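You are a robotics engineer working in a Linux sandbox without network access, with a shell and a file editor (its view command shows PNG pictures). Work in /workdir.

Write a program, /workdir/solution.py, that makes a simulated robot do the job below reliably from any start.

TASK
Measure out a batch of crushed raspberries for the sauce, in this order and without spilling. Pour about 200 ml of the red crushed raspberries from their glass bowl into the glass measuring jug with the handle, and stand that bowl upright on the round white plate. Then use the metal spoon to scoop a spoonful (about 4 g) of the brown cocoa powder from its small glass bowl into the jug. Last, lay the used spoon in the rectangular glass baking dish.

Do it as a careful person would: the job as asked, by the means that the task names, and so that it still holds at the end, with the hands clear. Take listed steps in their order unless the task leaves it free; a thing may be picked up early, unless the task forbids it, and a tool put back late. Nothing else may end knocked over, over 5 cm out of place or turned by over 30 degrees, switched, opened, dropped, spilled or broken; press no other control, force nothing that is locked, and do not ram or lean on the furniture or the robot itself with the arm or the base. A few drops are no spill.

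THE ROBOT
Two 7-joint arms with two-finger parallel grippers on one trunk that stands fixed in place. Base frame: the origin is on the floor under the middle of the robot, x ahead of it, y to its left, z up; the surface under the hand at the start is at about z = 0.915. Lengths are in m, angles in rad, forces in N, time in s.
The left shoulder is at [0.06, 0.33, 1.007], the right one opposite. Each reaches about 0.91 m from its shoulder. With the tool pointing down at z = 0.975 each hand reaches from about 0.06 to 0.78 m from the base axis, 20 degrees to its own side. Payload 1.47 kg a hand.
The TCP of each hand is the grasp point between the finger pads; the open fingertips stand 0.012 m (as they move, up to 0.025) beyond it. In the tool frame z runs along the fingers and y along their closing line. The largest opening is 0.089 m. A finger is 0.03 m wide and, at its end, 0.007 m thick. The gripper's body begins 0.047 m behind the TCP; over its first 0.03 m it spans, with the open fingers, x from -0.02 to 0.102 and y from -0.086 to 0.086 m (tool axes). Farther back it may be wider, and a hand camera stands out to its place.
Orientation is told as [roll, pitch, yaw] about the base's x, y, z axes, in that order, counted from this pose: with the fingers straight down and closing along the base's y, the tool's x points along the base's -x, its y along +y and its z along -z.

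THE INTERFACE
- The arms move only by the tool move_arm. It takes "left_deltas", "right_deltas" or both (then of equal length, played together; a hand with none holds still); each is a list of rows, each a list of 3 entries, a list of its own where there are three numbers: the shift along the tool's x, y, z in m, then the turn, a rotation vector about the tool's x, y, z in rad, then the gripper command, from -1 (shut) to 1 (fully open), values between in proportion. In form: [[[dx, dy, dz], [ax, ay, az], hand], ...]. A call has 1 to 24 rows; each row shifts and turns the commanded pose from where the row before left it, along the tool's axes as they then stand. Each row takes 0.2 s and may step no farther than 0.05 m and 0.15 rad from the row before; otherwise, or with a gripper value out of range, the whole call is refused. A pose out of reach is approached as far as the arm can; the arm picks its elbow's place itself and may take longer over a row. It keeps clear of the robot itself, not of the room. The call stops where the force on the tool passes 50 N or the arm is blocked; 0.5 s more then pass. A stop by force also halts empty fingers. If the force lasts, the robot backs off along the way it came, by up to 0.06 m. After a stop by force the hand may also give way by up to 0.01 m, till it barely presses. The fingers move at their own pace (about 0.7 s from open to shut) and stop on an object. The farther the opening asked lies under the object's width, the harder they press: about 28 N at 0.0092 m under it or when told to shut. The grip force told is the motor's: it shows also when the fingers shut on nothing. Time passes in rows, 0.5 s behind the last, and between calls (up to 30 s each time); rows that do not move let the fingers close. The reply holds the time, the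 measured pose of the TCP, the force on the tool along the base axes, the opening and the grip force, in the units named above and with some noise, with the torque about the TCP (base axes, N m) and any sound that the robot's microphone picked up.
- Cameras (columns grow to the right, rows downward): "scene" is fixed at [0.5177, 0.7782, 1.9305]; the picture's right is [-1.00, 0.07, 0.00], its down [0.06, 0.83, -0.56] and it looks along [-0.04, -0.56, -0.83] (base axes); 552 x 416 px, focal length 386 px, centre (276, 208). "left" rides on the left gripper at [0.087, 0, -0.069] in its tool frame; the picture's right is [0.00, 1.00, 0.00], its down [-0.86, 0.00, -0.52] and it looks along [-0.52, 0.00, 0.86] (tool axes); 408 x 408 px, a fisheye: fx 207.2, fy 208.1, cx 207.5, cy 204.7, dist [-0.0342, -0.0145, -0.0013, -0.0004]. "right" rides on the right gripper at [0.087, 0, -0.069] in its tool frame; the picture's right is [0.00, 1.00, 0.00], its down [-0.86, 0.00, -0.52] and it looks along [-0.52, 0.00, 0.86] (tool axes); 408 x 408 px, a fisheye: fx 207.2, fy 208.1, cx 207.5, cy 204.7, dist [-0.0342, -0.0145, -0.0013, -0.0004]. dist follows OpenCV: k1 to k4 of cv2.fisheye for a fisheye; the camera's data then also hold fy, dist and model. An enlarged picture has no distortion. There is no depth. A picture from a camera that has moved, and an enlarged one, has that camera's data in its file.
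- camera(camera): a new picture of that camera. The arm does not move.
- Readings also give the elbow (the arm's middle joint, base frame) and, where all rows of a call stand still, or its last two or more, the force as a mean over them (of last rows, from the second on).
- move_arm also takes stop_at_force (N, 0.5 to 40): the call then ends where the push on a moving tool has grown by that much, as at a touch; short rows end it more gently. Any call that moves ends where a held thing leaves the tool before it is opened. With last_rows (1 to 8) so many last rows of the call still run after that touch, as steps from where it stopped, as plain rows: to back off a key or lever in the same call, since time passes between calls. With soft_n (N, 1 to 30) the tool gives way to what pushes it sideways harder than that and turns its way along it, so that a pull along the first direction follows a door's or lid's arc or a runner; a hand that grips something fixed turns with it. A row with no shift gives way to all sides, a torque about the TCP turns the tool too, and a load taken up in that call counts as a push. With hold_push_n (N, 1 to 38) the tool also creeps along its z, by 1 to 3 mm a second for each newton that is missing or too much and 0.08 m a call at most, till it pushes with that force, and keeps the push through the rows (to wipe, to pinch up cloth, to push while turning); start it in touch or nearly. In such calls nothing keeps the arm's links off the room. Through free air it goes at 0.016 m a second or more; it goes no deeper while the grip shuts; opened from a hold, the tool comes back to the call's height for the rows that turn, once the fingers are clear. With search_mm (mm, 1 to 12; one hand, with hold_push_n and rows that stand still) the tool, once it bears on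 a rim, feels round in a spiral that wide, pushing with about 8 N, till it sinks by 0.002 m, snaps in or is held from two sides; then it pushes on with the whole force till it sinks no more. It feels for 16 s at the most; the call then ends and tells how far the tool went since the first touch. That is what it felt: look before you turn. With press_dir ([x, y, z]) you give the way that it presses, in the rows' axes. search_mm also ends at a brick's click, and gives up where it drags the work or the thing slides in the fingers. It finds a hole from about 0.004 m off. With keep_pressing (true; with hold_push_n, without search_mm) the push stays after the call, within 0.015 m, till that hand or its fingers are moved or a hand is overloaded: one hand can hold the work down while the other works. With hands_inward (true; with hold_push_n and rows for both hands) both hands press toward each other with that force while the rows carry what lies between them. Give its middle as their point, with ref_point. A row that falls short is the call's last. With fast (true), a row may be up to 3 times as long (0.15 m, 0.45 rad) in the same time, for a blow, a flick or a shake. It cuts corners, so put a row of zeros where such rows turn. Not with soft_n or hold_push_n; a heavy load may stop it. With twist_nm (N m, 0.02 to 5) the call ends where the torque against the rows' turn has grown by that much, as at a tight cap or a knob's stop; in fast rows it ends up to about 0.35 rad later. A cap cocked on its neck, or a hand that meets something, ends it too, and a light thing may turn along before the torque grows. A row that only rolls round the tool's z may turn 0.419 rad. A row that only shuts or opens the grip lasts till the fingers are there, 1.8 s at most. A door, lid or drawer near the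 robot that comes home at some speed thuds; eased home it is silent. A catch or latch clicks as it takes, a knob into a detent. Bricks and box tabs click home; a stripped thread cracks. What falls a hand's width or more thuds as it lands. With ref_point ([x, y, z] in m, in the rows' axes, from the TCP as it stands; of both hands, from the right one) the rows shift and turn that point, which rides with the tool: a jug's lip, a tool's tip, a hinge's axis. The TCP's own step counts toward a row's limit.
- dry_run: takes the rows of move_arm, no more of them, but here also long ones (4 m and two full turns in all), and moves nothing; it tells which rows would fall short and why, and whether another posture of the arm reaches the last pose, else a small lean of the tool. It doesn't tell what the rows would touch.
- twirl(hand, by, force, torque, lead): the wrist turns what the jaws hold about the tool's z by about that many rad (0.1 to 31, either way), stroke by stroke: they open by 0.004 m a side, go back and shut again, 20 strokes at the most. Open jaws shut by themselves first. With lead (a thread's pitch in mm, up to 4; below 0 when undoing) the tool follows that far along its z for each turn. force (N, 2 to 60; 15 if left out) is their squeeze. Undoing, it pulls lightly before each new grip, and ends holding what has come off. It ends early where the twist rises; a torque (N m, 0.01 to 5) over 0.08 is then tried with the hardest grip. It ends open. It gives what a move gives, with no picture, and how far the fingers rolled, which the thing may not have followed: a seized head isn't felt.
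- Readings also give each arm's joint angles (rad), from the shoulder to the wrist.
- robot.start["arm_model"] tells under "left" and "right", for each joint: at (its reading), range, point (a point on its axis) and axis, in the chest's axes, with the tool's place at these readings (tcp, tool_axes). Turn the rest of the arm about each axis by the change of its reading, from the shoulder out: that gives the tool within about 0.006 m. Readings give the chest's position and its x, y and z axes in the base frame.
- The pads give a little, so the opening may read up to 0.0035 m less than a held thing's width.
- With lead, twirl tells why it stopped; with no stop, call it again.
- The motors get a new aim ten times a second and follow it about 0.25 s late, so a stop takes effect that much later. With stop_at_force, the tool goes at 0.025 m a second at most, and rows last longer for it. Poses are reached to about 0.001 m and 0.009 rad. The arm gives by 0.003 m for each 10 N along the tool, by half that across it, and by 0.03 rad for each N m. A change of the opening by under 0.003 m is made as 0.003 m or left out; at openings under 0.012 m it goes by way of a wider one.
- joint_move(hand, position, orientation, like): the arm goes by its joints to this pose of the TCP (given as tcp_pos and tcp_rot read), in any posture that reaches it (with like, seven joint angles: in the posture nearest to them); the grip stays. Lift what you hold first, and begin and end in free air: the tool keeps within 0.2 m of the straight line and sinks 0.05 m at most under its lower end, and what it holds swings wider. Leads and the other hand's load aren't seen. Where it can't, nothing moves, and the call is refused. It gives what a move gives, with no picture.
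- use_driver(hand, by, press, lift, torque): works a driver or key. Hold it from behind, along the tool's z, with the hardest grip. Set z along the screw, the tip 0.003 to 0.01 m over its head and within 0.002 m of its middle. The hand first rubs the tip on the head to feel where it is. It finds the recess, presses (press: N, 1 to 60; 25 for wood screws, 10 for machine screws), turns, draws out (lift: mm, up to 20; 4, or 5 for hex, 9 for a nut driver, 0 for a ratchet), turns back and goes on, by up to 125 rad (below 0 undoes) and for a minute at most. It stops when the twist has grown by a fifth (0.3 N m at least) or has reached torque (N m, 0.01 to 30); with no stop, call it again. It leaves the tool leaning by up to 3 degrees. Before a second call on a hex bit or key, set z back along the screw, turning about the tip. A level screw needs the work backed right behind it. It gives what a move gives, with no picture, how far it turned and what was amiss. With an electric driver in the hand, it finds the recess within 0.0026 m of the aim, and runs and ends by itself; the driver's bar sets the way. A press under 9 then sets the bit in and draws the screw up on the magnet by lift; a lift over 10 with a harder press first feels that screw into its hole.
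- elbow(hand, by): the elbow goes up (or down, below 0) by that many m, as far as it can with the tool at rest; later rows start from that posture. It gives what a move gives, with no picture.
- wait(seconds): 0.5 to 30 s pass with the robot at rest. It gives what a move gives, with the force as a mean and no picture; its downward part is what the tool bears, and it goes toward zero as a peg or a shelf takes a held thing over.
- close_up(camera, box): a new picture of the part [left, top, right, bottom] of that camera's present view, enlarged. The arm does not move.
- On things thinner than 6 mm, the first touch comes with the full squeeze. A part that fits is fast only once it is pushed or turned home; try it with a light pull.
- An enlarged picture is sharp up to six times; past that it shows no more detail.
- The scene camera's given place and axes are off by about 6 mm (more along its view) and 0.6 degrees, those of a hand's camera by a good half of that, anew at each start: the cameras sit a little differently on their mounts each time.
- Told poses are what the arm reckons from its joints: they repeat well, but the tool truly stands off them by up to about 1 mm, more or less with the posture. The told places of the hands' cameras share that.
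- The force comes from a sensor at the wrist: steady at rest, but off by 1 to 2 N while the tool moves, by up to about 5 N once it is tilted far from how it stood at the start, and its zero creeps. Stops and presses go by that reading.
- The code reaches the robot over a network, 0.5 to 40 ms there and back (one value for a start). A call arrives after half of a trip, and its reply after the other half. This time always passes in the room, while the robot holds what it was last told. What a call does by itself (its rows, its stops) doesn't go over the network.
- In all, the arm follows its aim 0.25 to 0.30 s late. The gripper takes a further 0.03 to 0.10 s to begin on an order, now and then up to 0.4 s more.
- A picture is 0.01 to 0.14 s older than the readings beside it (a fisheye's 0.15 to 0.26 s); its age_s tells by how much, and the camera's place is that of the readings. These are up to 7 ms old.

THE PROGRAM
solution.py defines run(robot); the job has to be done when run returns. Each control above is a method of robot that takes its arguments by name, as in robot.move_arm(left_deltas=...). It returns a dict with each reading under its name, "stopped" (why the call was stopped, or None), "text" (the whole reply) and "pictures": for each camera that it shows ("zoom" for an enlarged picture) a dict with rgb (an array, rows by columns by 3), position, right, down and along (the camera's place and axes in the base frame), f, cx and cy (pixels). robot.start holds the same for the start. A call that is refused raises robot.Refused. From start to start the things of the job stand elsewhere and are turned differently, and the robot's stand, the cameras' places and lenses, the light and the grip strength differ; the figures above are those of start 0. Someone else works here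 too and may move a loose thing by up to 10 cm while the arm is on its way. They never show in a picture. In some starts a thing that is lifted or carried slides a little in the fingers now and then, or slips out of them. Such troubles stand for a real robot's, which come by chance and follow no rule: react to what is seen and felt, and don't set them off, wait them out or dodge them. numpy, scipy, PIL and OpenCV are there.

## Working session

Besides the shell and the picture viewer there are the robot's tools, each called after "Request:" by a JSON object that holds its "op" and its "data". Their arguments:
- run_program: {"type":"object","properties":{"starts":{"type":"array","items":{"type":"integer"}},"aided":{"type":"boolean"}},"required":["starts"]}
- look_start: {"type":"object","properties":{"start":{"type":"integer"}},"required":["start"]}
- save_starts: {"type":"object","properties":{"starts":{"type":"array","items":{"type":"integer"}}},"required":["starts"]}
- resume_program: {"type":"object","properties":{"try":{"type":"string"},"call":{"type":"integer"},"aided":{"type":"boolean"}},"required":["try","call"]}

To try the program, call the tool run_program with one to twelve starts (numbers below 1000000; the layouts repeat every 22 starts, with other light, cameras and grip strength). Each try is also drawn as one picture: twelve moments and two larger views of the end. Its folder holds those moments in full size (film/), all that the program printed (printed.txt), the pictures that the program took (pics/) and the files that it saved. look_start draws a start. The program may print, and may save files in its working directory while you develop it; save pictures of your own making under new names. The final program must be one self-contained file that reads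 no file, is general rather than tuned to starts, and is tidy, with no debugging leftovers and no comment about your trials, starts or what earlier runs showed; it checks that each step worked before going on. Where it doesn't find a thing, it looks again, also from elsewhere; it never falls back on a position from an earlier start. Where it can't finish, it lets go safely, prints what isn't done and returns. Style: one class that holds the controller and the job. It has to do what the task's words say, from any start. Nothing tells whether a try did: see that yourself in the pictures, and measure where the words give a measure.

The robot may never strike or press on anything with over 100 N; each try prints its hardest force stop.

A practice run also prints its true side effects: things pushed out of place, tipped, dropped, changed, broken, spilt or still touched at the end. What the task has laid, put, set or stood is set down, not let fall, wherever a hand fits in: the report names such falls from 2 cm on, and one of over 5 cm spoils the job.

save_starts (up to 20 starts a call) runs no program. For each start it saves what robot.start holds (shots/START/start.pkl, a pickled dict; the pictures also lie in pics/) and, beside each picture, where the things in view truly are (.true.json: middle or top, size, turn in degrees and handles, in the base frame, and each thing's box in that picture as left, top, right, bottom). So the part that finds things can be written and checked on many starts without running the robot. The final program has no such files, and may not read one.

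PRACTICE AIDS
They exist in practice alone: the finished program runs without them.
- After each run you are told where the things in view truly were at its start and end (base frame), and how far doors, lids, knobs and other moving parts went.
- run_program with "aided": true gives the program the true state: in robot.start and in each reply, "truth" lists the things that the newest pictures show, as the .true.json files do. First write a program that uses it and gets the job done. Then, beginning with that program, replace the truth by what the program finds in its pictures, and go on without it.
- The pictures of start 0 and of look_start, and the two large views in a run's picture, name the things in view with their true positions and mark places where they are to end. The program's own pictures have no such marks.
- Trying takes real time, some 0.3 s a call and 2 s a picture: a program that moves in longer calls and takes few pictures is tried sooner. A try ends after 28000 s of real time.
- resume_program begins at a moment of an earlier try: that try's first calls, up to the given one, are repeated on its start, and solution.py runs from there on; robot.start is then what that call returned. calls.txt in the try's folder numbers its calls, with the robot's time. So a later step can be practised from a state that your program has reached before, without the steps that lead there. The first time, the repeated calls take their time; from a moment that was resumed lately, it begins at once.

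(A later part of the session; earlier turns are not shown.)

Request:
{"op": "run_program", "data": {"starts": [0], "aided": true}}

```text
start 0: the program ran to its end; ended at 3 s after 11 calls; force stops 0; side effects: none; picture: runs/005_start0/film.png
truly, at the start (base frame, m): empty glass bowl middle [0.483, 0.183, 0.955], turned 89.0 degrees; glass measuring jug middle [0.384, -0.058, 0.972], turned 85.0 degrees; side plate middle [0.758, 0.149, 0.925], turned 93.0 degrees; spoon middle [0.477, -0.284, 0.924], turned -81.0 degrees; small bowl of cocoa middle [0.631, -0.032, 0.94], turned -6.0 degrees; glass baking dish middle [0.478, 0.482, 0.941], turned -5.0 degrees
truly, at the end (base frame, m): empty glass bowl middle [0.483, 0.183, 0.955], turned 89.0 degrees; glass measuring jug middle [0.384, -0.058, 0.972], turned 85.0 degrees; side plate middle [0.758, 0.149, 0.925], turned 93.0 degrees; spoon middle [0.477, -0.284, 0.924], turned -81.0 degrees; small bowl of cocoa middle [0.631, -0.032, 0.94], turned -6.0 degrees; glass baking dish middle [0.478, 0.482, 0.941], turned -5.0 degrees
joints allow a turn about the tool's z of", 'chest position', 'chest axes', 'truth', 'pictures']
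left hand would fall short: row 1 (row 1: the arm is stretched; short by 0.574 m and 0.0 rad; no clear posture reaches the last pose from here) ['stopped', 'text', 'left hand would fall short', 'truth', 'pictures']
clock: 2.8
left_tcp_pos: [0.3567, 0.1623, 1.208]
left_tcp_rot: [0.0, 0.0, 0.002]
left_force: [-0.1, 0.0, 0.0]
left_mean force: [-0.07, 0.05, 0.05]
left_torque: [0.0, -0.02, 0.0]
left_gripper_width: 0.0889
left_gripper_force: 0.0
left_joint angles: [1.126, -0.396, -0.421, 1.681, -0.162, 1.822, -2.447]
left_elbow: [0.0501, 0.4011, 1.2959]
right_tcp_pos: [0.3075, -0.0893, 1.2927]
right_tcp_rot: [0.0, 0.0, 0.0]
right_force: [0.1, 0.0, 0.0]
right_mean force: [0.01, -0.01, 0.01]
right_torque: [0.01, 0.02, 0.0]
right_gripper_width: 0.0889
right_gripper_force: 0.1
right_joint angles: [0.712, -0.148, 0.047, 1.21, 0.009, 2.082, -2.379]
right_elbow: [0.0649, -0.323, 1.305]
chest position: [-0.0001, 0.0, 1.0072]
chest axes: [[1.0, 0.0, 0.0], [0.0, 1.0, 0.0], [0.0, 0.0, 1.0]] ['stopped', 'text', 'clock', 'left_tcp_pos', 'left_tcp_rot', 'left_force', 'left_mean force', 'left_torque', 'left_gripper_width', 'left_gripper_force', 'left_joint angles', 'left_elbow', 'right_tcp_pos', 'right_tcp_rot', 'right_force', 'right_mean force', 'right_torque', 'right_gripper_width', 'right_gripper_force', 'right_joint angles', 'right_elbow', 'chest position', 'chest axes', 'truth', 'pictures'] [{'name': 'empty glass bowl', 'centre': [0.483, 0.183, 0.955], 'size': [0.18, 0.175, 0.079], 'yaw': 89.0, 'tilt': 0, 'foot_top_z': [0.915, 0.994]}, {'name': 'glass measuring jug', 'centre': [0.384, -0.058, 0.972], 'size': [0.211, 0.152, 0.115], 'yaw': 85.0, 'tilt': 0, 'foot_top_z': [0.915, 1.03], 'handles': [[0.376, -0.152, 0.983]]}, {'name': 'side plate', 'centre': [0.758, 0.149, 0.925], 'size': [0.2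, 0.197, 0.02], 'yaw': 93.0, 'tilt': 0, 'foot_top_z': [0.915, 0.935]}, {'name': 'spoon', 'centre': [0.477, -0.284, 0.924], 'size': [0.189, 0.039, 0.018], 'yaw': -81.0, 'tilt': 0, 'foot_top_z': [0.915, 0.933], 'handles': [[0.473, -0.258, 0.923]]}, {'name': 'small bowl of cocoa', 'centre': [0.631, -0.032, 0.94], 'size': [0.1, 0.098, 0.051], 'yaw': -6.0, 'tilt': 0, 'foot_top_z': [0.915, 0.966]}, {'name': 'glass baking dish', 'centre': [0.478, 0.482, 0.941], 'size': [0.39, 0.24, 0.052], 'yaw': -5.0, 'tilt': 0, 'foot_top_z': [0.915, 0.967], 'handles': [[0.66, 0.468, 0.964], [0.296, 0.496, 0.964]]}]
```

```bash
cd /workdir; ls -R runs/005_start0 | head -60; cat runs/005_start0/printed.txt | cut -c1-400; cat runs/005_start0/calls.txt
```

```text
runs/005_start0:
calls.txt
film
film.png
out.pkl
pics
printed.txt
solution.py

runs/005_start0/film:
00_0s.png
01_0s.png
02_0s.png
03_0s.png
04_0s.png
05_0s.png
06_3s.png
07_3s.png
08_3s.png
09_3s.png
10_3s.png
11_3s.png

runs/005_start0/pics:
000_left.json
000_left.png
000_right.json
000_right.png
000_scene.json
000_scene.png
001_zoom.json
001_zoom.png
002_zoom.json
002_zoom.png
003_zoom.json
003_zoom.png
004_zoom.json
004_zoom.png
005_zoom.json
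005_zoom.png
006_zoom.json
006_zoom.png
007_zoom.json
007_zoom.png
008_zoom.json
008_zoom.png
/workdir/runs/005_start0 ['stopped', 'text', 'clock', 'left_tcp_pos', 'left_tcp_rot', 'left_force', 'left_torque', 'left_gripper_width', 'left_gripper_force', 'left_joint angles', 'left_elbow', 'right_tcp_pos', 'right_tcp_rot', 'right_force', 'right_torque', 'right_gripper_width', 'right_gripper_force', 'right_joint angles', 'right_elbow', 'chest position', 'chest axes', 'truth', 'pictures', 'arm_
[{'name': 'empty glass bowl', 'centre': [0.483, 0.183, 0.955], 'size': [0.18, 0.175, 0.079], 'yaw': 89.0, 'tilt': 0, 'foot_top_z': [0.915, 0.994]}, {'name': 'glass measuring jug', 'centre': [0.384, -0.058, 0.972], 'size': [0.211, 0.152, 0.115], 'yaw': 85.0, 'tilt': 0, 'foot_top_z': [0.915, 1.03], 'handles': [[0.376, -0.152, 0.983]]}, {'name': 'side plate', 'centre': [0.758, 0.149, 0.925], 'size': 
bowl 1.3093726634979248 5.62 times; it has an f, cx and cy of its own {'position': array([0.5177, 0.7782, 1.9305]), 'right': array([-0.9975,  0.0712,  0.    ]), 'down': array([ 0.0591,  0.8285, -0.5568]), 'along': array([-0.0396, -0.5554, -0.8306]), 'f': 2167.0, 'cx': 292.9, 'cy': 129.3, 'age_s': 0.112, 'rgb': (416, 552, 3)}
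jug 0.715583324432373 5.78 times; it has an f, cx and cy of its own {'position': array([0.5177, 0.7782, 1.9305]), 'right': array([-0.9975,  0.0712,  0.    ]), 'down': array([ 0.0591,  0.8285, -0.5568]), 'along': array([-0.0396, -0.5554, -0.8306]), 'f': 2227.2, 'cx': 148.9, 'cy': 520.0, 'age_s': 0.112, 'rgb': (416, 552, 3)}
spoon 0.6820275783538818 8.32 times; it has an f, cx and cy of its own {'position': array([0.5177, 0.7782, 1.9305]), 'right': array([-0.9975,  0.0712,  0.    ]), 'down': array([ 0.0591,  0.8285, -0.5568]), 'along': array([-0.0396, -0.5554, -0.8306]), 'f': 3207.2, 'cx': 367.5, 'cy': 931.8, 'age_s': 0.089, 'rgb': (416, 552, 3)}
cocoa 0.6771769523620605 8.67 times; it has an f, cx and cy of its own {'position': array([0.5177, 0.7782, 1.9305]), 'right': array([-0.9975,  0.0712,  0.    ]), 'down': array([ 0.0591,  0.8285, -0.5568]), 'along': array([-0.0396, -0.5554, -0.8306]), 'f': 3340.8, 'cx': 744.0, 'cy': 520.0, 'age_s': 0.109, 'rgb': (416, 552, 3)}
dish 0.816561222076416 2.77 times; it has an f, cx and cy of its own {'position': array([0.5177, 0.7782, 1.9305]), 'right': array([-0.9975,  0.0712,  0.    ]), 'down': array([ 0.0591,  0.8285, -0.5568]), 'along': array([-0.0396, -0.5554, -0.8306]), 'f': 1069.1, 'cx': 258.0, 'cy': -116.5, 'age_s': 0.109, 'rgb': (416, 552, 3)}
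plate 0.5109562873840332 5.94 times; it has an f, cx and cy of its own {'position': array([0.5177, 0.7782, 1.9305]), 'right': array([-0.9975,  0.0712,  0.    ]), 'down': array([ 0.0591,  0.8285, -0.5568]), 'along': array([-0.0396, -0.5554, -0.8306]), 'f': 2290.8, 'cx': 846.5, 'cy': 107.0, 'age_s': 0.119, 'rgb': (416, 552, 3)}
3.14 times; it has an f, cx and cy of its own {'position': array([0.2692, 0.1635, 1.3077]), 'right': array([-2.2e-03,  1.0e+00, -1.0e-04]), 'down': array([0.8566, 0.0019, 0.516 ]), 'along': array([ 0.516 ,  0.0011, -0.8566]), 'f': 651.6, 'cx': 158.5, 'cy': 184.4, 'age_s': 0.226, 'rgb': (408, 408, 3)}
0.46 times; it has an f, cx and cy of its own {'position': array([0.2692, 0.1635, 1.3077]), 'right': array([-2.2e-03,  1.0e+00, -1.0e-04]), 'down': array([0.8566, 0.0019, 0.516 ]), 'along': array([ 0.516 ,  0.0011, -0.8566]), 'f': 95.1, 'cx': 203.8, 'cy': 203.8, 'age_s': 0.236, 'rgb': (408, 408, 3)}
1.4877755641937256 clock: 1.2
left_tcp_pos: [0.3567, 0.1622, 1.2079]
left_tcp_rot: [0.0, 0.0, 0.002]
left_force: [0.0, 0.1, 0.0]
left_torque: [-0.02, -0.01, -0.01]
left_gripper_width: 0.0889
left_gripper_force: 0.1
left_joint angles: [1.126, -0.396, -0.419, 1.682, -0.162, 1.82, -2.447]
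left_elbow: [0.0501, 0.4011, 1.2959]
right_tcp_pos: [0.3075, -0.0893, 1.2927]
right_tcp_rot: [0.0, 0.0, 0.0]
right_force: [0.1, 0.0, 0.2]
right_torque: [0.0, 0.01, 0.0]
right_gripper_width: 0.0889
right_gripper_force: 0.0
right_joint angles: [0.712, -0.148, 0.047, 1.21, 0.009, 2.082, -2.379]
right_elbow: [0.0649, -0.323, 1.305]
left joints allow a turn about the tool's z of: [0.698, -5.76]
chest position: [-0.0001, 0.0, 1.0072]
chest axes: [[1.0, 0.0, 0.0], [0.0, 1.0, 0.0], [0.0, 0.0, 1.0]] [] ['stopped', 'text', 'clock', 'left_tcp_pos', 'left_tcp_rot', 'left_force', 'left_torque', 'left_gripper_width', 'left_gripper_force', 'left_joint angles', 'left_elbow', 'right_tcp_pos', 'right_tcp_rot', 'right_force', 'right_torque', 'right_gripper_width', 'right_gripper_force', 'right_joint angles', 'right_elbow', "left joints all
left hand would fall short: row 1 (row 1: the arm is stretched; short by 0.574 m and 0.0 rad; no clear posture reaches the last pose from here) ['stopped', 'text', 'left hand would fall short', 'truth', 'pictures']
clock: 2.8
left_tcp_pos: [0.3567, 0.1623, 1.208]
left_tcp_rot: [0.0, 0.0, 0.002]
left_force: [-0.1, 0.0, 0.0]
left_mean force: [-0.07, 0.05, 0.05]
left_torque: [0.0, -0.02, 0.0]
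left_gripper_width: 0.0889
left_gripper_force: 0.0
left_joint angles: [1.126, -0.396, -0.421, 1.681, -0.162, 1.822, -2.447]
left_elbow: [0.0501, 0.4011, 1.2959]
right_tcp_pos: [0.3075, -0.0893, 1.2927]
right_tcp_rot: [0.0, 0.0, 0.0]
right_force: [0.1, 0.0, 0.0]
right_mean force: [0.01, -0.01, 0.01]
right_torque: [0.01, 0.02, 0.0]
right_gripper_width: 0.0889
right_gripper_force: 0.1
right_joint angles: [0.712, -0.148, 0.047, 1.21, 0.009, 2.082, -2.379]
right_elbow: [0.0649, -0.323, 1.305]
chest position: [-0.0001, 0.0, 1.0072]
chest axes: [[1.0, 0.0, 0.0], [0.0, 1.0, 0.0], [0.0, 0.0, 1.0]] ['stopped', 'text', 'clock', 'left_tcp_pos', 'left_tcp_rot', 'left_force', 'left_mean force', 'left_torque', 'left_gripper_width', 'left_gripper_force', 'left_joint angles', 'left_elbow', 'right_tcp_pos', 'right_tcp_rot', 'right_force', 'right_mean force', 'right_torque', 'right_gripper_width', 'right_gripper_force', 'right_joint angl
1 0.0 s close_up
2 0.0 s close_up
3 0.0 s close_up
4 0.1 s close_up
5 0.1 s close_up
6 0.1 s close_up
7 0.1 s close_up
8 0.1 s close_up
9 1.2 s move_arm
10 1.3 s dry_run
11 2.8 s wait
```

```bash
cd /workdir; cat > tools/mont.py <<'E'
import cv2,numpy as np,sys
def mont(files,out,cols=3,scale=1.0,label=True):
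    ims=[]
    for f in files:
        im=cv2.imread(f) if isinstance(f,str) else f
        if scale!=1: im=cv2.resize(im,None,fx=scale,fy=scale,interpolation=cv2.INTER_CUBIC if scale>1 else cv2.INTER_AREA)
        else: im=im.copy()
        if label and isinstance(f,str): cv2.putText(im,f.split('/')[-1][:-4],(3,14),0,0.5,(0,255,255),1)
        ims.append(im)
    h=max(i.shape[0] for i in ims); w=max(i.shape[1] for i in ims)
    ims=[cv2.copyMakeBorder(i,0,h-i.shape[0],0,w-i.shape[1],0) for i in ims]
    while len(ims)%cols: ims.append(np.zeros_like(ims[0]))
    cv2.imwrite(out,np.vstack([np.hstack(ims[i:i+cols]) for i in range(0,len(ims),cols)]))
if __name__=='__main__':
    mont(sys.argv[3:],'/workdir/view/a.png',int(sys.argv[1]),float(sys.argv[2]))
E
python3 tools/mont.py 3 1 runs/005_start0/pics/00[1-8]_zoom.png
```

```text
(no output)
```

View /workdir/view/a.png

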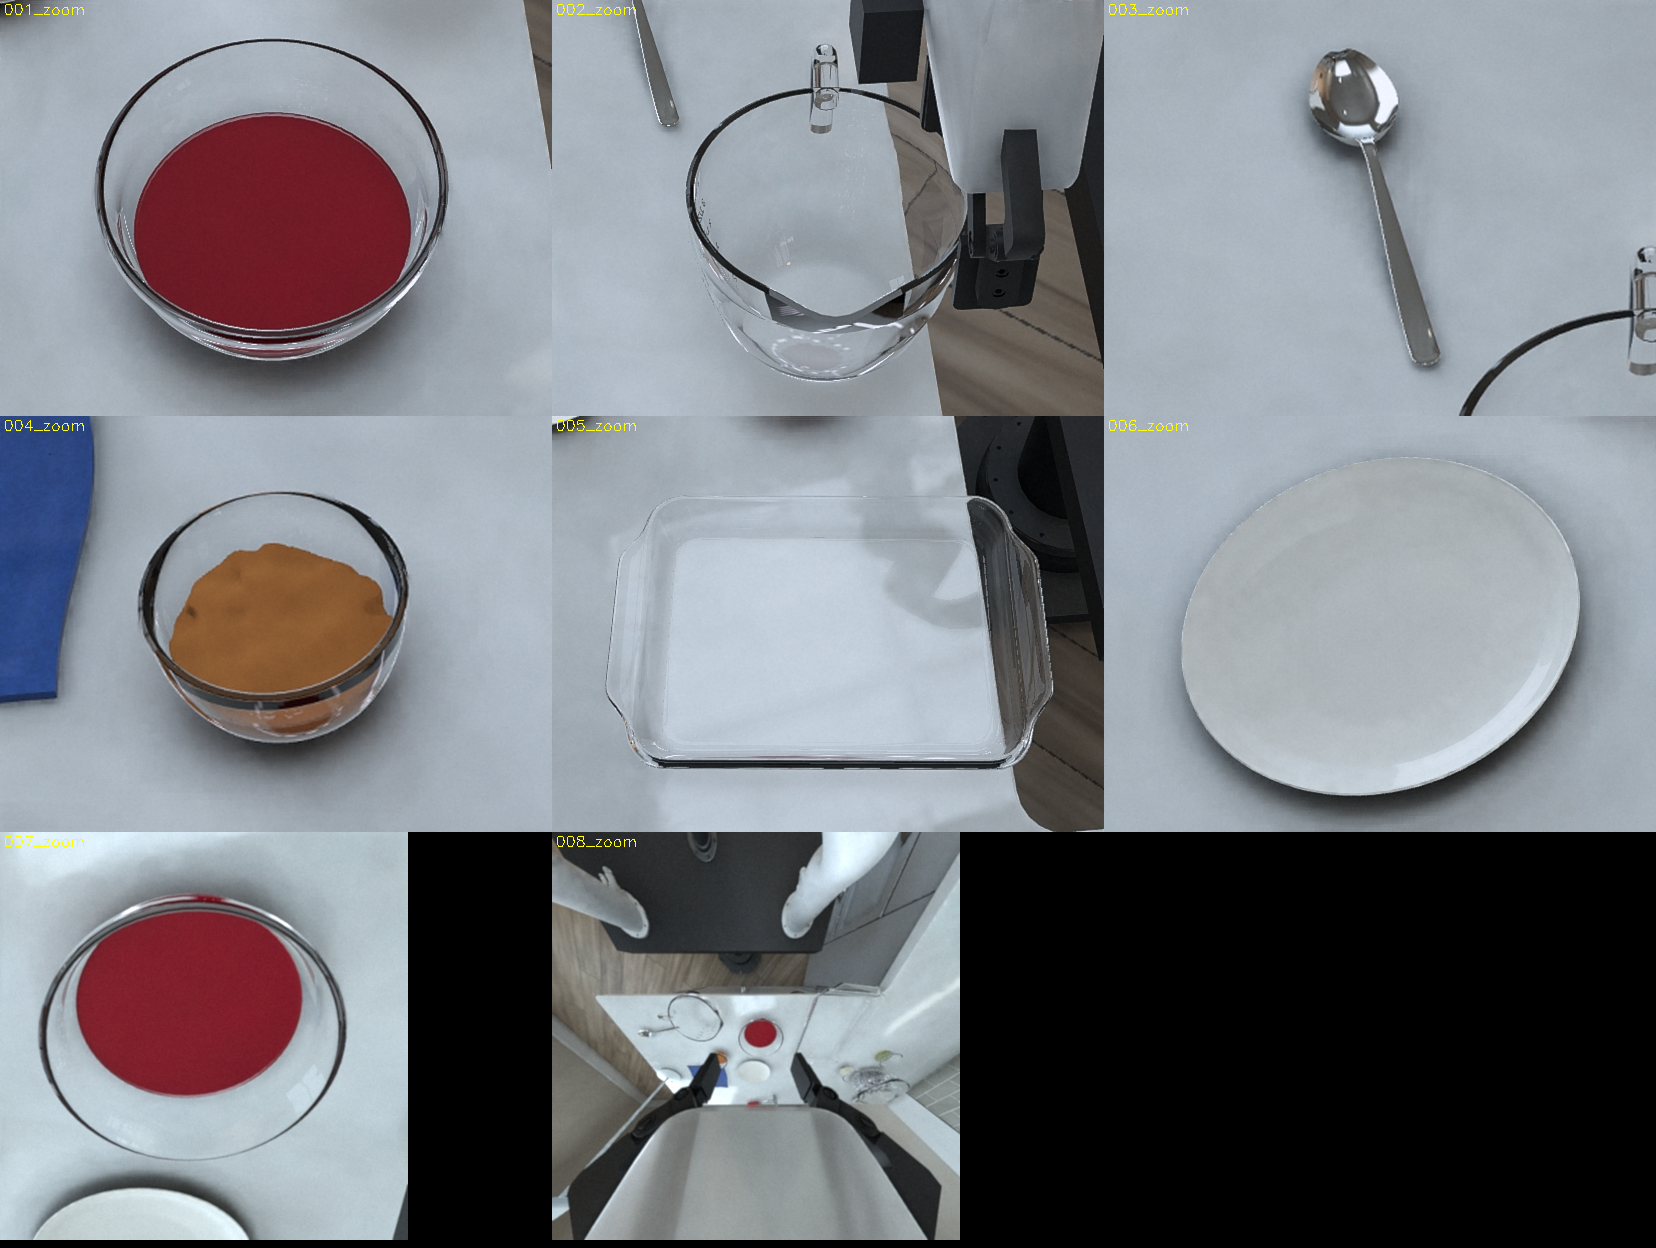

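```bash
cd /workdir; cat > lib.py <<'E'
import numpy as np, pickle, cv2
from scipy.spatial.transform import Rotation as Rot
np.set_printoptions(precision=4,suppress=True,linewidth=160)
R0=np.diag([-1.,1,-1]); Z=np.array([0,0,1.])
def unit(v): v=np.asarray(v,float); return v/np.linalg.norm(v)
def rot(axis,a): return Rot.from_rotvec(unit(axis)*a).as_matrix()
def rpy2R(r): return Rot.from_euler('xyz',r).as_matrix()@R0
def R2rpy(R): return Rot.from_matrix(R@R0.T).as_euler('xyz')
def frame(z,y):
    z=unit(z); y=unit(y-z*np.dot(y,z)); return np.c_[np.cross(y,z),y,z]
def hv(a): return np.array([np.cos(a),np.sin(a),0.])
def project(c,P):
    P=np.asarray(P,float)-c['position']
    x,y,z=P@c['right'],P@c['down'],P@c['along']
    if c.get('model')=='fisheye':
        r=np.hypot(x,y)+1e-12; t=np.arctan2(r,z); k=c['dist']; t2=t*t
        d=t*(1+t2*(k[0]+t2*(k[1]+t2*(k[2]+t2*k[3]))))
        return np.stack([c['cx']+c['f']*d*x/r,c['cy']+c['fy']*d*y/r],-1)
    z=np.maximum(z,1e-4)
    return np.stack([c['cx']+c['f']*x/z,c['cy']+c.get('fy',c['f'])*y/z],-1)
def rays(c,uv):
    uv=np.asarray(uv,float)
    x=(uv[...,0]-c['cx'])/c['f']; y=(uv[...,1]-c['cy'])/c.get('fy',c['f']); z=np.ones_like(x)
    if c.get('model')=='fisheye':
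        d=np.hypot(x,y)+1e-12; t=d.copy(); k=c['dist']
        for _ in range(12):
            t2=t*t; t=d/(1+t2*(k[0]+t2*(k[1]+t2*(k[2]+t2*k[3]))))
        x,y,z=np.sin(t)*x/d,np.sin(t)*y/d,np.cos(t)
    v=x[...,None]*c['right']+y[...,None]*c['down']+z[...,None]*c['along']
    return v/np.linalg.norm(v,axis=-1,keepdims=True)
def onplane(c,uv,z):
    v=rays(c,uv); return c['position']+v*((z-c['position'][2])/v[...,2])[...,None]
class Dev:
    def __init__(s,robot):
        s.r=robot; s.last=dict(robot.start); s.grip={h:float(np.clip(robot.start[h+'_gripper_width']/0.0445-1,-1,1)) if robot.start[h+'_gripper_force']<5 else -1. for h in('left','right')}; s.log=[]
        s.cmd={h:s.pose(h) for h in ('left','right')}
    def take(s,r):
        s.last.update({k:v for k,v in r.items()}); return r
    def pose(s,h): return np.array(s.last[h+'_tcp_pos']),rpy2R(s.last[h+'_tcp_rot'])
    def truth(s,n):
        for t in s.last['truth']:
            if n in t['name']: return t
    def say(s,h,tag=''):
        l=s.last; p,R=s.pose(h); cp,cR=s.cmd[h]
        print(f"{tag} t={l['clock']} {h} p={p} err={(p-cp)*1000} rerr={Rot.from_matrix(R@cR.T).as_rotvec()} F={l[h+'_force']} mF={l.get(h+'_mean force')} T={l[h+'_torque']} w={l[h+'_gripper_width']} gf={l[h+'_gripper_force']} q={l[h+'_joint angles']} stop={l['stopped']}")
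    def rows(s,h,way,v=0.04,w=0.13,grip=None):
        p,R=s.cmd[h]; rows=[]; g=s.grip[h] if grip is None else grip
        for p1,R1 in way:
            rv=Rot.from_matrix(R.T@R1).as_rotvec()
            n=max(1,int(np.ceil(max(np.linalg.norm(p1-p)/v,np.linalg.norm(rv)/w))))
            dp=(p1-p)/n; dR=Rot.from_rotvec(rv/n).as_matrix()
            for i in range(n):
                rows.append([list(map(float,R.T@dp)),list(map(float,rv/n)),float(g)]); p=p+dp; R=R@dR
        return rows,(p,R)
    def path(s,h,way,v=0.04,w=0.13,grip=None,**kw):
        rows,end=s.rows(h,way,v,w,grip)
        if grip is not None: s.grip[h]=grip
        for i in range(0,len(rows),24):
            r=s.take(s.r.move_arm(**{h+'_deltas':rows[i:i+24]},**kw))
            if r['stopped']:
                print('STOP',r['stopped']); s.cmd[h]=s.pose(h); return r
        s.cmd[h]=end
        return r
    def go(s,h,p=None,R=None,**kw):
        p=s.cmd[h][0] if p is None else np.array(p,float); R=s.cmd[h][1] if R is None else R
        return s.path(h,[(p,R)],**kw)
    def hand(s,h,g,n=2):
        s.grip[h]=g
        return s.take(s.r.move_arm(**{h+'_deltas':[[[0,0,0],[0,0,0],g]]*n}))
    def jm(s,h,p,R,like=None):
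        kw={} if like is None else {'like':list(map(float,like))}
        r=s.take(s.r.joint_move(hand=h,position=list(map(float,p)),orientation=list(map(float,R2rpy(R))),**kw)); s.cmd[h]=s.pose(h); return r
    def wait(s,t): return s.take(s.r.wait(seconds=t))
    def keep(s,tag,pic):
        s.log.append(dict(tag=tag,pic=pic,state={k:v for k,v in s.last.items() if k not in('pictures','text')})); return pic
    def cam(s,c,tag=''):
        r=s.r.camera(camera=c)
        if 'truth' in r: s.last['truth']=r['truth']
        return s.keep(tag or c,r['pictures'][c])
    def camdata(s,c):
        if c=='scene':
            if not hasattr(s,'scene'): s.scene=s.r.start['pictures'].get('scene') or s.r.camera(camera='scene')['pictures']['scene']
            return s.scene
        p,R=s.pose(c)
        return dict(position=p+R@[0.0875,0,-0.0694],right=R[:,1],down=R@[-.8566,0,-.516],along=R@[-.516,0,.8566],f=207.2,fy=208.1,cx=207.5,cy=204.7,dist=[-0.0342,-0.0145,-0.0013,-0.0004],model='fisheye')
    def zoom(s,c,P,rad,tag=''):
        cd=s.camdata(c); P=np.array(P,float); u=project(cd,P); k=cd['f']*rad/np.linalg.norm(P-cd['position'])
        W,H=(552,416) if c=='scene' else (408,408)
        box=[int(max(0,u[0]-k)),int(max(0,u[1]-k)),int(min(W,u[0]+k)),int(min(H,u[1]+k))]
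        return s.keep(tag or c,s.r.close_up(camera=c,box=box)['pictures']['zoom'])
    def save(s): pickle.dump(s.log,open('log.pkl','wb'))
def look_pose(eye,target,up):
    a=unit(np.array(target)-eye); d=unit(-(up-a*np.dot(up,a))); r=np.cross(d,a)
    C=np.c_[[0,1,0],[-.8566,0,-.516],[-.516,0,.8566]]
    R=Rot.from_matrix(np.c_[r,d,a]@C.T).as_matrix()
    return np.array(eye)-R@[0.0875,0,-0.0694],R
E
cat > solution.py <<'E'
import sys; sys.path.insert(0,'/workdir')
from lib import *
def run(robot):
    d=Dev(robot)
    try: job(d)
    finally: d.save()
def job(d):
    B=np.array(d.truth('empty glass')['centre']); B[2]=0.994
    h='left'
    d.wait(3); d.say(h,'zero')
    out=hv(np.radians(150)); fl=np.radians(15)
    z=-Z*np.cos(fl)-out*np.sin(fl)
    R=frame(z,out)
    G=B+out*0.0865+z*0.003
    d.go(h,G-z*0.1,R,grip=-0.3); d.wait(2); d.say(h,'pre'); d.cam(h)
    d.go(h,G,v=0.02); d.say(h,'at'); d.cam(h); d.zoom('scene',B,0.14)
    d.hand(h,-1,3); d.say(h,'shut'); print(d.truth('empty glass')); d.cam(h); d.zoom('scene',B,0.14)
    for dz in (0.005,0.01,0.02,0.05):
        d.go(h,G+Z*dz,v=0.005); d.wait(1); d.say(h,'lift');print(d.truth('empty glass'))
    d.cam(h); d.zoom('scene',B,0.14)
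    for i in range(6):
        d.wait(10); d.say(h,'wait');print(d.truth('empty glass'))
    d.go(h,G-Z*0.005,v=0.005,stop_at_force=12); d.say(h,'down'); print(d.last['text'])
    d.hand(h,-0.3); d.go(h,d.cmd[h][0]-z*0.1);d.wait(2); d.say(h,'end'); print(d.truth('empty glass'))
E
```

```text
(no output)
```

Request:
{"op": "run_program", "data": {"starts": [0], "aided": true}}

```text
start 0: the program ran to its end; ended at 95 s after 30 calls; force stops 0; side effects: none; picture: runs/006_start0/film.png
truly, at the start (base frame, m): empty glass bowl middle [0.483, 0.183, 0.955], turned 89.0 degrees; glass measuring jug middle [0.384, -0.058, 0.972], turned 85.0 degrees; side plate middle [0.758, 0.149, 0.925], turned 93.0 degrees; spoon middle [0.477, -0.284, 0.924], turned -81.0 degrees; small bowl of cocoa middle [0.631, -0.032, 0.94], turned -6.0 degrees; glass baking dish middle [0.478, 0.482, 0.941], turned -5.0 degrees
truly, at the end (base frame, m): empty glass bowl middle [0.482, 0.18, 0.955], turned 86.0 degrees; glass measuring jug middle [0.384, -0.058, 0.972], turned 85.0 degrees; side plate middle [0.758, 0.149, 0.925], turned 93.0 degrees; spoon middle [0.477, -0.284, 0.924], turned -81.0 degrees; small bowl of cocoa middle [0.631, -0.032, 0.94], turned -6.0 degrees; glass baking dish middle [0.478, 0.482, 0.941], turned -5.0 degrees; baking drawer middle [0.544, 0.375, 0.778], slid to 0.0 (shut 0.0, open 0.39)
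truly, parts that move: baking drawer slides from 0 (shut) to 390 (open) mm: 0 at the start, 0 to 0 on the way, 0 at the end
0.0047 gf=27.0 q=[0.766, -0.66, -0.407, 2.435, -0.244, 1.075, -1.602] stop=None
{'name': 'empty glass bowl', 'centre': [0.48, 0.18, 1.002], 'size': [0.18, 0.175, 0.079], 'yaw': 86.0, 'tilt': 2, 'foot_top_z': [0.959, 1.046]}
wait t=86.4 left p=[0.409  0.2258 1.041 ] err=[ 0.2388 -0.0618 -0.1022] rerr=[ 0.0036  0.0023 -0.0032] F=[0.0, -0.2, -8.6] mF=[-0.04, -0.21, -8.57] T=[0.38, 0.57, 0.0] w=0.0047 gf=27.3 q=[0.766, -0.66, -0.407, 2.435, -0.244, 1.075, -1.602] stop=None
{'name': 'empty glass bowl', 'centre': [0.48, 0.18, 1.002], 'size': [0.18, 0.175, 0.079], 'yaw': 86.0, 'tilt': 2, 'foot_top_z': [0.959, 1.046]}
STOP stopped in row 11 (left hand): the force on the tool changed by as much as was asked; the commanded pose now lies on the row's line, as far along as the tool got
down t=89.5 left p=[0.4089 0.2264 0.9943] err=[0. 0. 0.] rerr=[0. 0. 0.] F=[0.4, 0.1, -5.1] mF=[-0.04, -0.21, -8.57] T=[0.17, 0.39, 0.04] w=0.0047 gf=26.8 q=[0.75, -0.651, -0.442, 2.569, -0.265, 0.916, -1.609] stop=stopped in row 11 (left hand): the force on the tool changed by as much as was asked; the commanded pose now lies on the row's line, as far along as the tool got
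clock: 89.5
left_tcp_pos: [0.4089, 0.2264, 0.9943]
left_tcp_rot: [-0.276, 0.007, 1.044]
left_force: [0.4, 0.1, -5.1]
left_torque: [0.17, 0.39, 0.04]
left_gripper_width: 0.0047
left_gripper_force: 26.8
left_joint angles: [0.75, -0.651, -0.442, 2.569, -0.265, 0.916, -1.609]
left_elbow: [-0.0271, 0.4419, 1.2691]
right_tcp_pos: [0.3076, -0.0892, 1.2927]
right_tcp_rot: [0.0, 0.0, 0.0]
right_force: [0.0, 0.1, 0.1]
right_torque: [-0.01, 0.01, 0.01]
right_gripper_width: 0.0889
right_gripper_force: 0.1
right_joint angles: [0.712, -0.148, 0.047, 1.208, 0.009, 2.082, -2.379]
right_elbow: [0.0649, -0.323, 1.305]
left joints allow a turn about the tool's z of: [2.094, -5.76]
chest position: [0.0001, 0.0, 1.0072]
chest axes: [[1.0, 0.0, -0.0002], [0.0, 1.0, 0.0], [0.0002, 0.0, 1.0]]
stopped in row 11 (left hand): the force on the tool changed by as much as was asked; the commanded pose now lies on the row's line, as far along as the tool got
end t=95.1 left p=[0.3869 0.2374 1.09  ] err=[ 0.4144 -1.941  -0.8926] rerr=[ 0.0121  0.0069 -0.    ] F=[-0.1, -0.2, -0.2] mF=[-0.07, -0.25, -0.29] T=[0.02, -0.01, 0.0] w=0.0307 gf=0.1 q=[0.742, -0.744, -0.353, 2.353, -0.227, 1.239, -1.606] stop=None
{'name': 'empty glass bowl', 'centre': [0.482, 0.18, 0.955], 'size': [0.18, 0.175, 0.079], 'yaw': 86.0, 'tilt': 0, 'foot_top_z': [0.915, 0.994]}
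```

```bash
cd /workdir; head -32 runs/006_start0/printed.txt | cut -c1-260; python3 tools/mont.py 4 1 runs/006_start0/pics/00[1-9]*.png
```

```text
zero t=3.5 left p=[0.3566 0.1625 1.238 ] err=[0. 0. 0.] rerr=[0. 0. 0.] F=[0.0, 0.0, 0.0] mF=[-0.01, -0.01, 0.0] T=[0.0, 0.0, -0.01] w=0.0889 gf=0.1 q=[1.136, -0.34, -0.433, 1.541, -0.148, 1.908, -2.464] stop=None
pre t=8.4 left p=[0.3866 0.2381 1.0876] err=[ 0.2532 -0.7027 -0.0948] rerr=[-0.0036  0.0018 -0.0052] F=[-0.1, -0.2, -0.2] mF=[-0.03, -0.2, -0.21] T=[0.02, -0.02, 0.01] w=0.0307 gf=0.1 q=[0.744, -0.745, -0.356, 2.358, -0.227, 1.239, -1.609] stop=None
at t=10.1 left p=[0.4085 0.2255 0.9909] err=[-0.2612 -0.3618 -0.2022] rerr=[-0.0026  0.0036 -0.0052] F=[0.0, -0.2, -0.1] mF=[-0.03, -0.2, -0.21] T=[0.03, -0.01, 0.0] w=0.0307 gf=0.0 q=[0.744, -0.635, -0.433, 2.564, -0.257, 0.92, -1.614] stop=None
shut t=11.7 left p=[0.4087 0.2258 0.9909] err=[-0.0612 -0.0618 -0.2022] rerr=[-0.0044  0.0023 -0.0022] F=[1.6, 0.8, -0.3] mF=[1.07, 0.41, -0.2] T=[-0.01, -0.02, 0.12] w=0.0047 gf=27.4 q=[0.742, -0.635, -0.433, 2.566, -0.255, 0.918, -1.611] stop=None
{'name': 'empty glass bowl', 'centre': [0.481, 0.18, 0.955], 'size': [0.18, 0.175, 0.079], 'yaw': 86.0, 'tilt': 0, 'foot_top_z': [0.915, 0.994]}
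lift t=14.2 left p=[0.4085 0.226  0.9938] err=[-0.2612  0.1382 -2.3022] rerr=[ 0.0032  0.0095 -0.0032] F=[0.4, -0.7, -6.6] mF=[0.47, -0.63, -6.51] T=[0.19, 0.36, -0.03] w=0.0047 gf=26.6 q=[0.761, -0.635, -0.442, 2.55, -0.267, 0.941, -1.6] stop=None
{'name': 'empty glass bowl', 'centre': [0.48, 0.18, 0.956], 'size': [0.18, 0.175, 0.079], 'yaw': 86.0, 'tilt': 1, 'foot_top_z': [0.913, 0.998]}
lift t=16.6 left p=[0.4086 0.2261 0.9976] err=[-0.1612  0.2382 -3.5022] rerr=[ 0.0094  0.0163 -0.0032] F=[-0.1, -0.1, -8.4] mF=[-0.08, -0.18, -8.42] T=[0.37, 0.55, 0.0] w=0.0047 gf=27.1 q=[0.763, -0.63, -0.438, 2.532, -0.264, 0.962, -1.6] stop=None
{'name': 'empty glass bowl', 'centre': [0.48, 0.181, 0.958], 'size': [0.18, 0.175, 0.079], 'yaw': 86.0, 'tilt': 2, 'foot_top_z': [0.913, 1.003]}
lift t=20.1 left p=[0.4089 0.2261 1.0115] err=[0.1388 0.2382 0.3978] rerr=[ 0.0036  0.0023 -0.0032] F=[-0.1, -0.2, -8.5] mF=[-0.1, -0.22, -8.54] T=[0.38, 0.56, 0.0] w=0.0047 gf=27.0 q=[0.761, -0.651, -0.428, 2.512, -0.26, 0.988, -1.6] stop=None
{'name': 'empty glass bowl', 'centre': [0.48, 0.181, 0.973], 'size': [0.18, 0.175, 0.079], 'yaw': 86.0, 'tilt': 2, 'foot_top_z': [0.93, 1.016]}
lift t=23.4 left p=[0.409  0.2258 1.041 ] err=[ 0.2388 -0.0618 -0.1022] rerr=[ 0.0036  0.0023 -0.0032] F=[-0.1, -0.2, -8.5] mF=[-0.04, -0.22, -8.53] T=[0.39, 0.56, 0.01] w=0.0047 gf=27.0 q=[0.766, -0.66, -0.407, 2.435, -0.244, 1.075, -1.602] stop=None
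{'name': 'empty glass bowl', 'centre': [0.48, 0.18, 1.002], 'size': [0.18, 0.175, 0.079], 'yaw': 86.0, 'tilt': 2, 'foot_top_z': [0.959, 1.046]}
wait t=33.9 left p=[0.409  0.2258 1.041 ] err=[ 0.2388 -0.0618 -0.1022] rerr=[ 0.0036  0.0023 -0.0032] F=[0.0, -0.2, -8.6] mF=[-0.02, -0.23, -8.54] T=[0.39, 0.56, 0.01] w=0.0047 gf=26.9 q=[0.766, -0.66, -0.407, 2.435, -0.244, 1.075, -1.602] stop=None
{'name': 'empty glass bowl', 'centre': [0.48, 0.18, 1.002], 'size': [0.18, 0.175, 0.079], 'yaw': 86.0, 'tilt': 2, 'foot_top_z': [0.959, 1.046]}
wait t=44.4 left p=[0.409  0.2258 1.041 ] err=[ 0.2388 -0.0618 -0.1022] rerr=[ 0.0036  0.0023 -0.0032] F=[0.1, -0.2, -8.5] mF=[0.01, -0.21, -8.55] T=[0.39, 0.59, 0.0] w=0.0047 gf=26.7 q=[0.766, -0.66, -0.407, 2.435, -0.244, 1.075, -1.602] stop=None
{'name': 'empty glass bowl', 'centre': [0.48, 0.18, 1.002], 'size': [0.18, 0.175, 0.079], 'yaw': 86.0, 'tilt': 2, 'foot_top_z': [0.959, 1.046]}
wait t=54.9 left p=[0.409  0.2258 1.041 ] err=[ 0.2388 -0.0618 -0.1022] rerr=[ 0.0036  0.0023 -0.0032] F=[0.0, -0.2, -8.6] mF=[0.04, -0.22, -8.54] T=[0.39, 0.57, 0.01] w=0.0047 gf=26.6 q=[0.766, -0.66, -0.407, 2.435, -0.244, 1.075, -1.602] stop=None
{'name': 'empty glass bowl', 'centre': [0.48, 0.18, 1.002], 'size': [0.18, 0.175, 0.079], 'yaw': 86.0, 'tilt': 2, 'foot_top_z': [0.959, 1.046]}
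wait t=65.4 left p=[0.409  0.2258 1.041 ] err=[ 0.2388 -0.0618 -0.1022] rerr=[ 0.0036  0.0023 -0.0032] F=[0.0, -0.3, -8.6] mF=[0.02, -0.25, -8.57] T=[0.39, 0.57, 0.01] w=0.0047 gf=27.0 q=[0.766, -0.66, -0.407, 2.435, -0.244, 1.075, -1.602] stop=None
{'name': 'empty glass bowl', 'centre': [0.48, 0.18, 1.002], 'size': [0.18, 0.175, 0.079], 'yaw': 86.0, 'tilt': 2, 'foot_top_z': [0.959, 1.046]}
wait t=75.9 left p=[0.409  0.2258 1.041 ] err=[ 0.2388 -0.0618 -0.1022] rerr=[ 0.0036  0.0023 -0.0032] F=[-0.1, -0.2, -8.6] mF=[-0.01, -0.25, -8.55] T=[0.38, 0.56, 0.0] w=0.0047 gf=27.0 q=[0.766, -0.66, -0.407, 2.435, -0.244, 1.075, -1.602] stop=None
{'name': 'empty glass bowl', 'centre': [0.48, 0.18, 1.002], 'size': [0.18, 0.175, 0.079], 'yaw': 86.0, 'tilt': 2, 'foot_top_z': [0.959, 1.046]}
wait t=86.4 left p=[0.409  0.2258 1.041 ] err=[ 0.2388 -0.0618 -0.1022] rerr=[ 0.0036  0.0023 -0.0032] F=[0.0, -0.2, -8.6] mF=[-0.04, -0.21, -8.57] T=[0.38, 0.57, 0.0] w=0.0047 gf=27.3 q=[0.766, -0.66, -0.407, 2.435, -0.244, 1.075, -1.602] stop=None
{'name': 'empty glass bowl', 'centre': [0.48, 0.18, 1.002], 'size': [0.18, 0.175, 0.079], 'yaw': 86.0, 'tilt': 2, 'foot_top_z': [0.959, 1.046]}
STOP stopped in row 11 (left hand): the force on the tool changed by as much as was asked; the commanded pose now lies on the row's line, as far along as the tool got
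down t=89.5 left p=[0.4089 0.2264 0.9943] err=[0. 0. 0.] rerr=[0. 0. 0.] F=[0.4, 0.1, -5.1] mF=[-0.04, -0.21, -8.57] T=[0.17, 0.39, 0.04] w=0.0047 gf=26.8 q=[0.75, -0.651, -0.442, 2.569, -0.265, 0.916, -1.609] stop=stopped in row 11 (left hand): the force on t
clock: 89.5
left_tcp_pos: [0.4089, 0.2264, 0.9943]
left_tcp_rot: [-0.276, 0.007, 1.044]
left_force: [0.4, 0.1, -5.1]
left_torque: [0.17, 0.39, 0.04]
```

View /workdir/view/a.png

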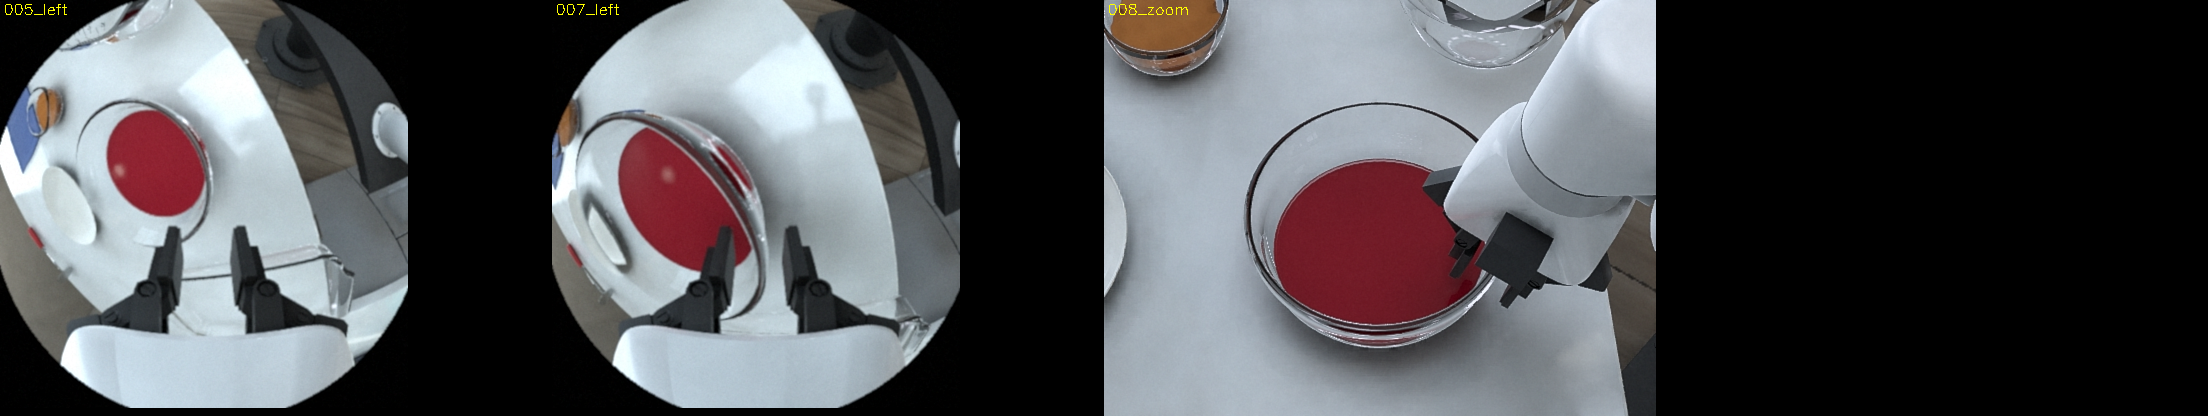

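```bash
cd /workdir; cat > solution.py <<'E'
import sys; sys.path.insert(0,'/workdir')
from lib import *
def run(robot):
    d=Dev(robot)
    try: job(d)
    finally: d.save()
def job(d):
    B=np.array(d.truth('empty glass')['centre']); B[2]=0.994
    t=d.truth('jug'); J=np.array(t['centre']); J=J+hv(np.radians(t['yaw']))*0.0175; J[2]=1.03
    h='left'
    out=hv(np.radians(130)); fl=np.radians(15)
    z=-Z*np.cos(fl)-out*np.sin(fl)
    R=frame(z,out)
    G=B+out*0.0865+z*0.003
    dirn=hv(np.radians(-100)); ax=np.cross(Z,dirn)
    lip=B+dirn*0.0875
    def pour(th,up=0):
        Q=rot(ax,np.radians(th)); L=J+dirn*0.0+Z*(np.interp(th,[0,20,30,45,60,90],[0.1,0.08,0.065,0.048,0.035,0.03])+up)
        return L+Q@(G-lip),Q@R
    p,Rr=look_pose([0.60,-0.20,1.13],J-Z*0.02,Z)
    print(d.r.dry_run(right_deltas=d.rows('right',[(p,Rr)],v=1,w=4)[0])['text'])
    d.go('right',[0.35,-0.4,1.25]); 
    d.jm('right',p,Rr); d.say('right'); d.cam('right'); d.zoom('right',J-Z*0.05,0.13)
    for th in (0,20,30,40,50,60,70,30,0):
        d.go(h,*pour(th,0.03),grip=-0.3); d.wait(2); d.say(h,f'empty {th}')
    d.go(h,G-z*0.1,R); d.wait(2); d.say(h,'pre')
    d.go(h,G,v=0.02)
    d.hand(h,-1,3); d.say(h,'shut'); print(d.truth('empty glass'))
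    d.go(h,G+Z*0.03,v=0.005); d.go(h,G+Z*0.14,v=0.015); d.wait(2); d.say(h,'lift');print(d.truth('empty glass'))
    d.go(h,*pour(0),v=0.015); d.wait(2); d.say(h,'over'); d.cam('right'); d.zoom('right',J+Z*0.12+dirn*-0.087,0.11)
    for th in (10,20,25,30,33,36,39,42,45,48,51,54):
        d.go(h,*pour(th),v=0.01,w=0.02); d.zoom('right',J,0.14,f'pour{th}')
        for k in range(3):
            d.wait(1); print(th,d.last['clock'],d.last['left_mean force'],d.last['left_torque'])
        d.say(h,f'pour {th}'); print(d.truth('empty glass'))
        if th in (30,42,54): d.cam('left'); d.zoom('scene',J,0.2)
    d.path(h,[pour(t) for t in (45,30,20,0)],v=0.015,w=0.04); d.wait(2); d.say(h,'back'); print(d.truth('empty glass'))
    d.go(h,G+Z*0.14,v=0.015); d.wait(2); d.say(h,'lift')
    d.go(h,G+Z*0.01,v=0.015);d.go(h,G,v=0.005); d.hand(h,-0.3); d.go(h,G-z*0.1); d.wait(2); d.say(h,'end')
    d.zoom('right',J-Z*0.05,0.13); d.zoom('scene',J-Z*0.05,0.12); d.zoom('scene',B-Z*0.03,0.12)
E
```

```text
(no output)
```

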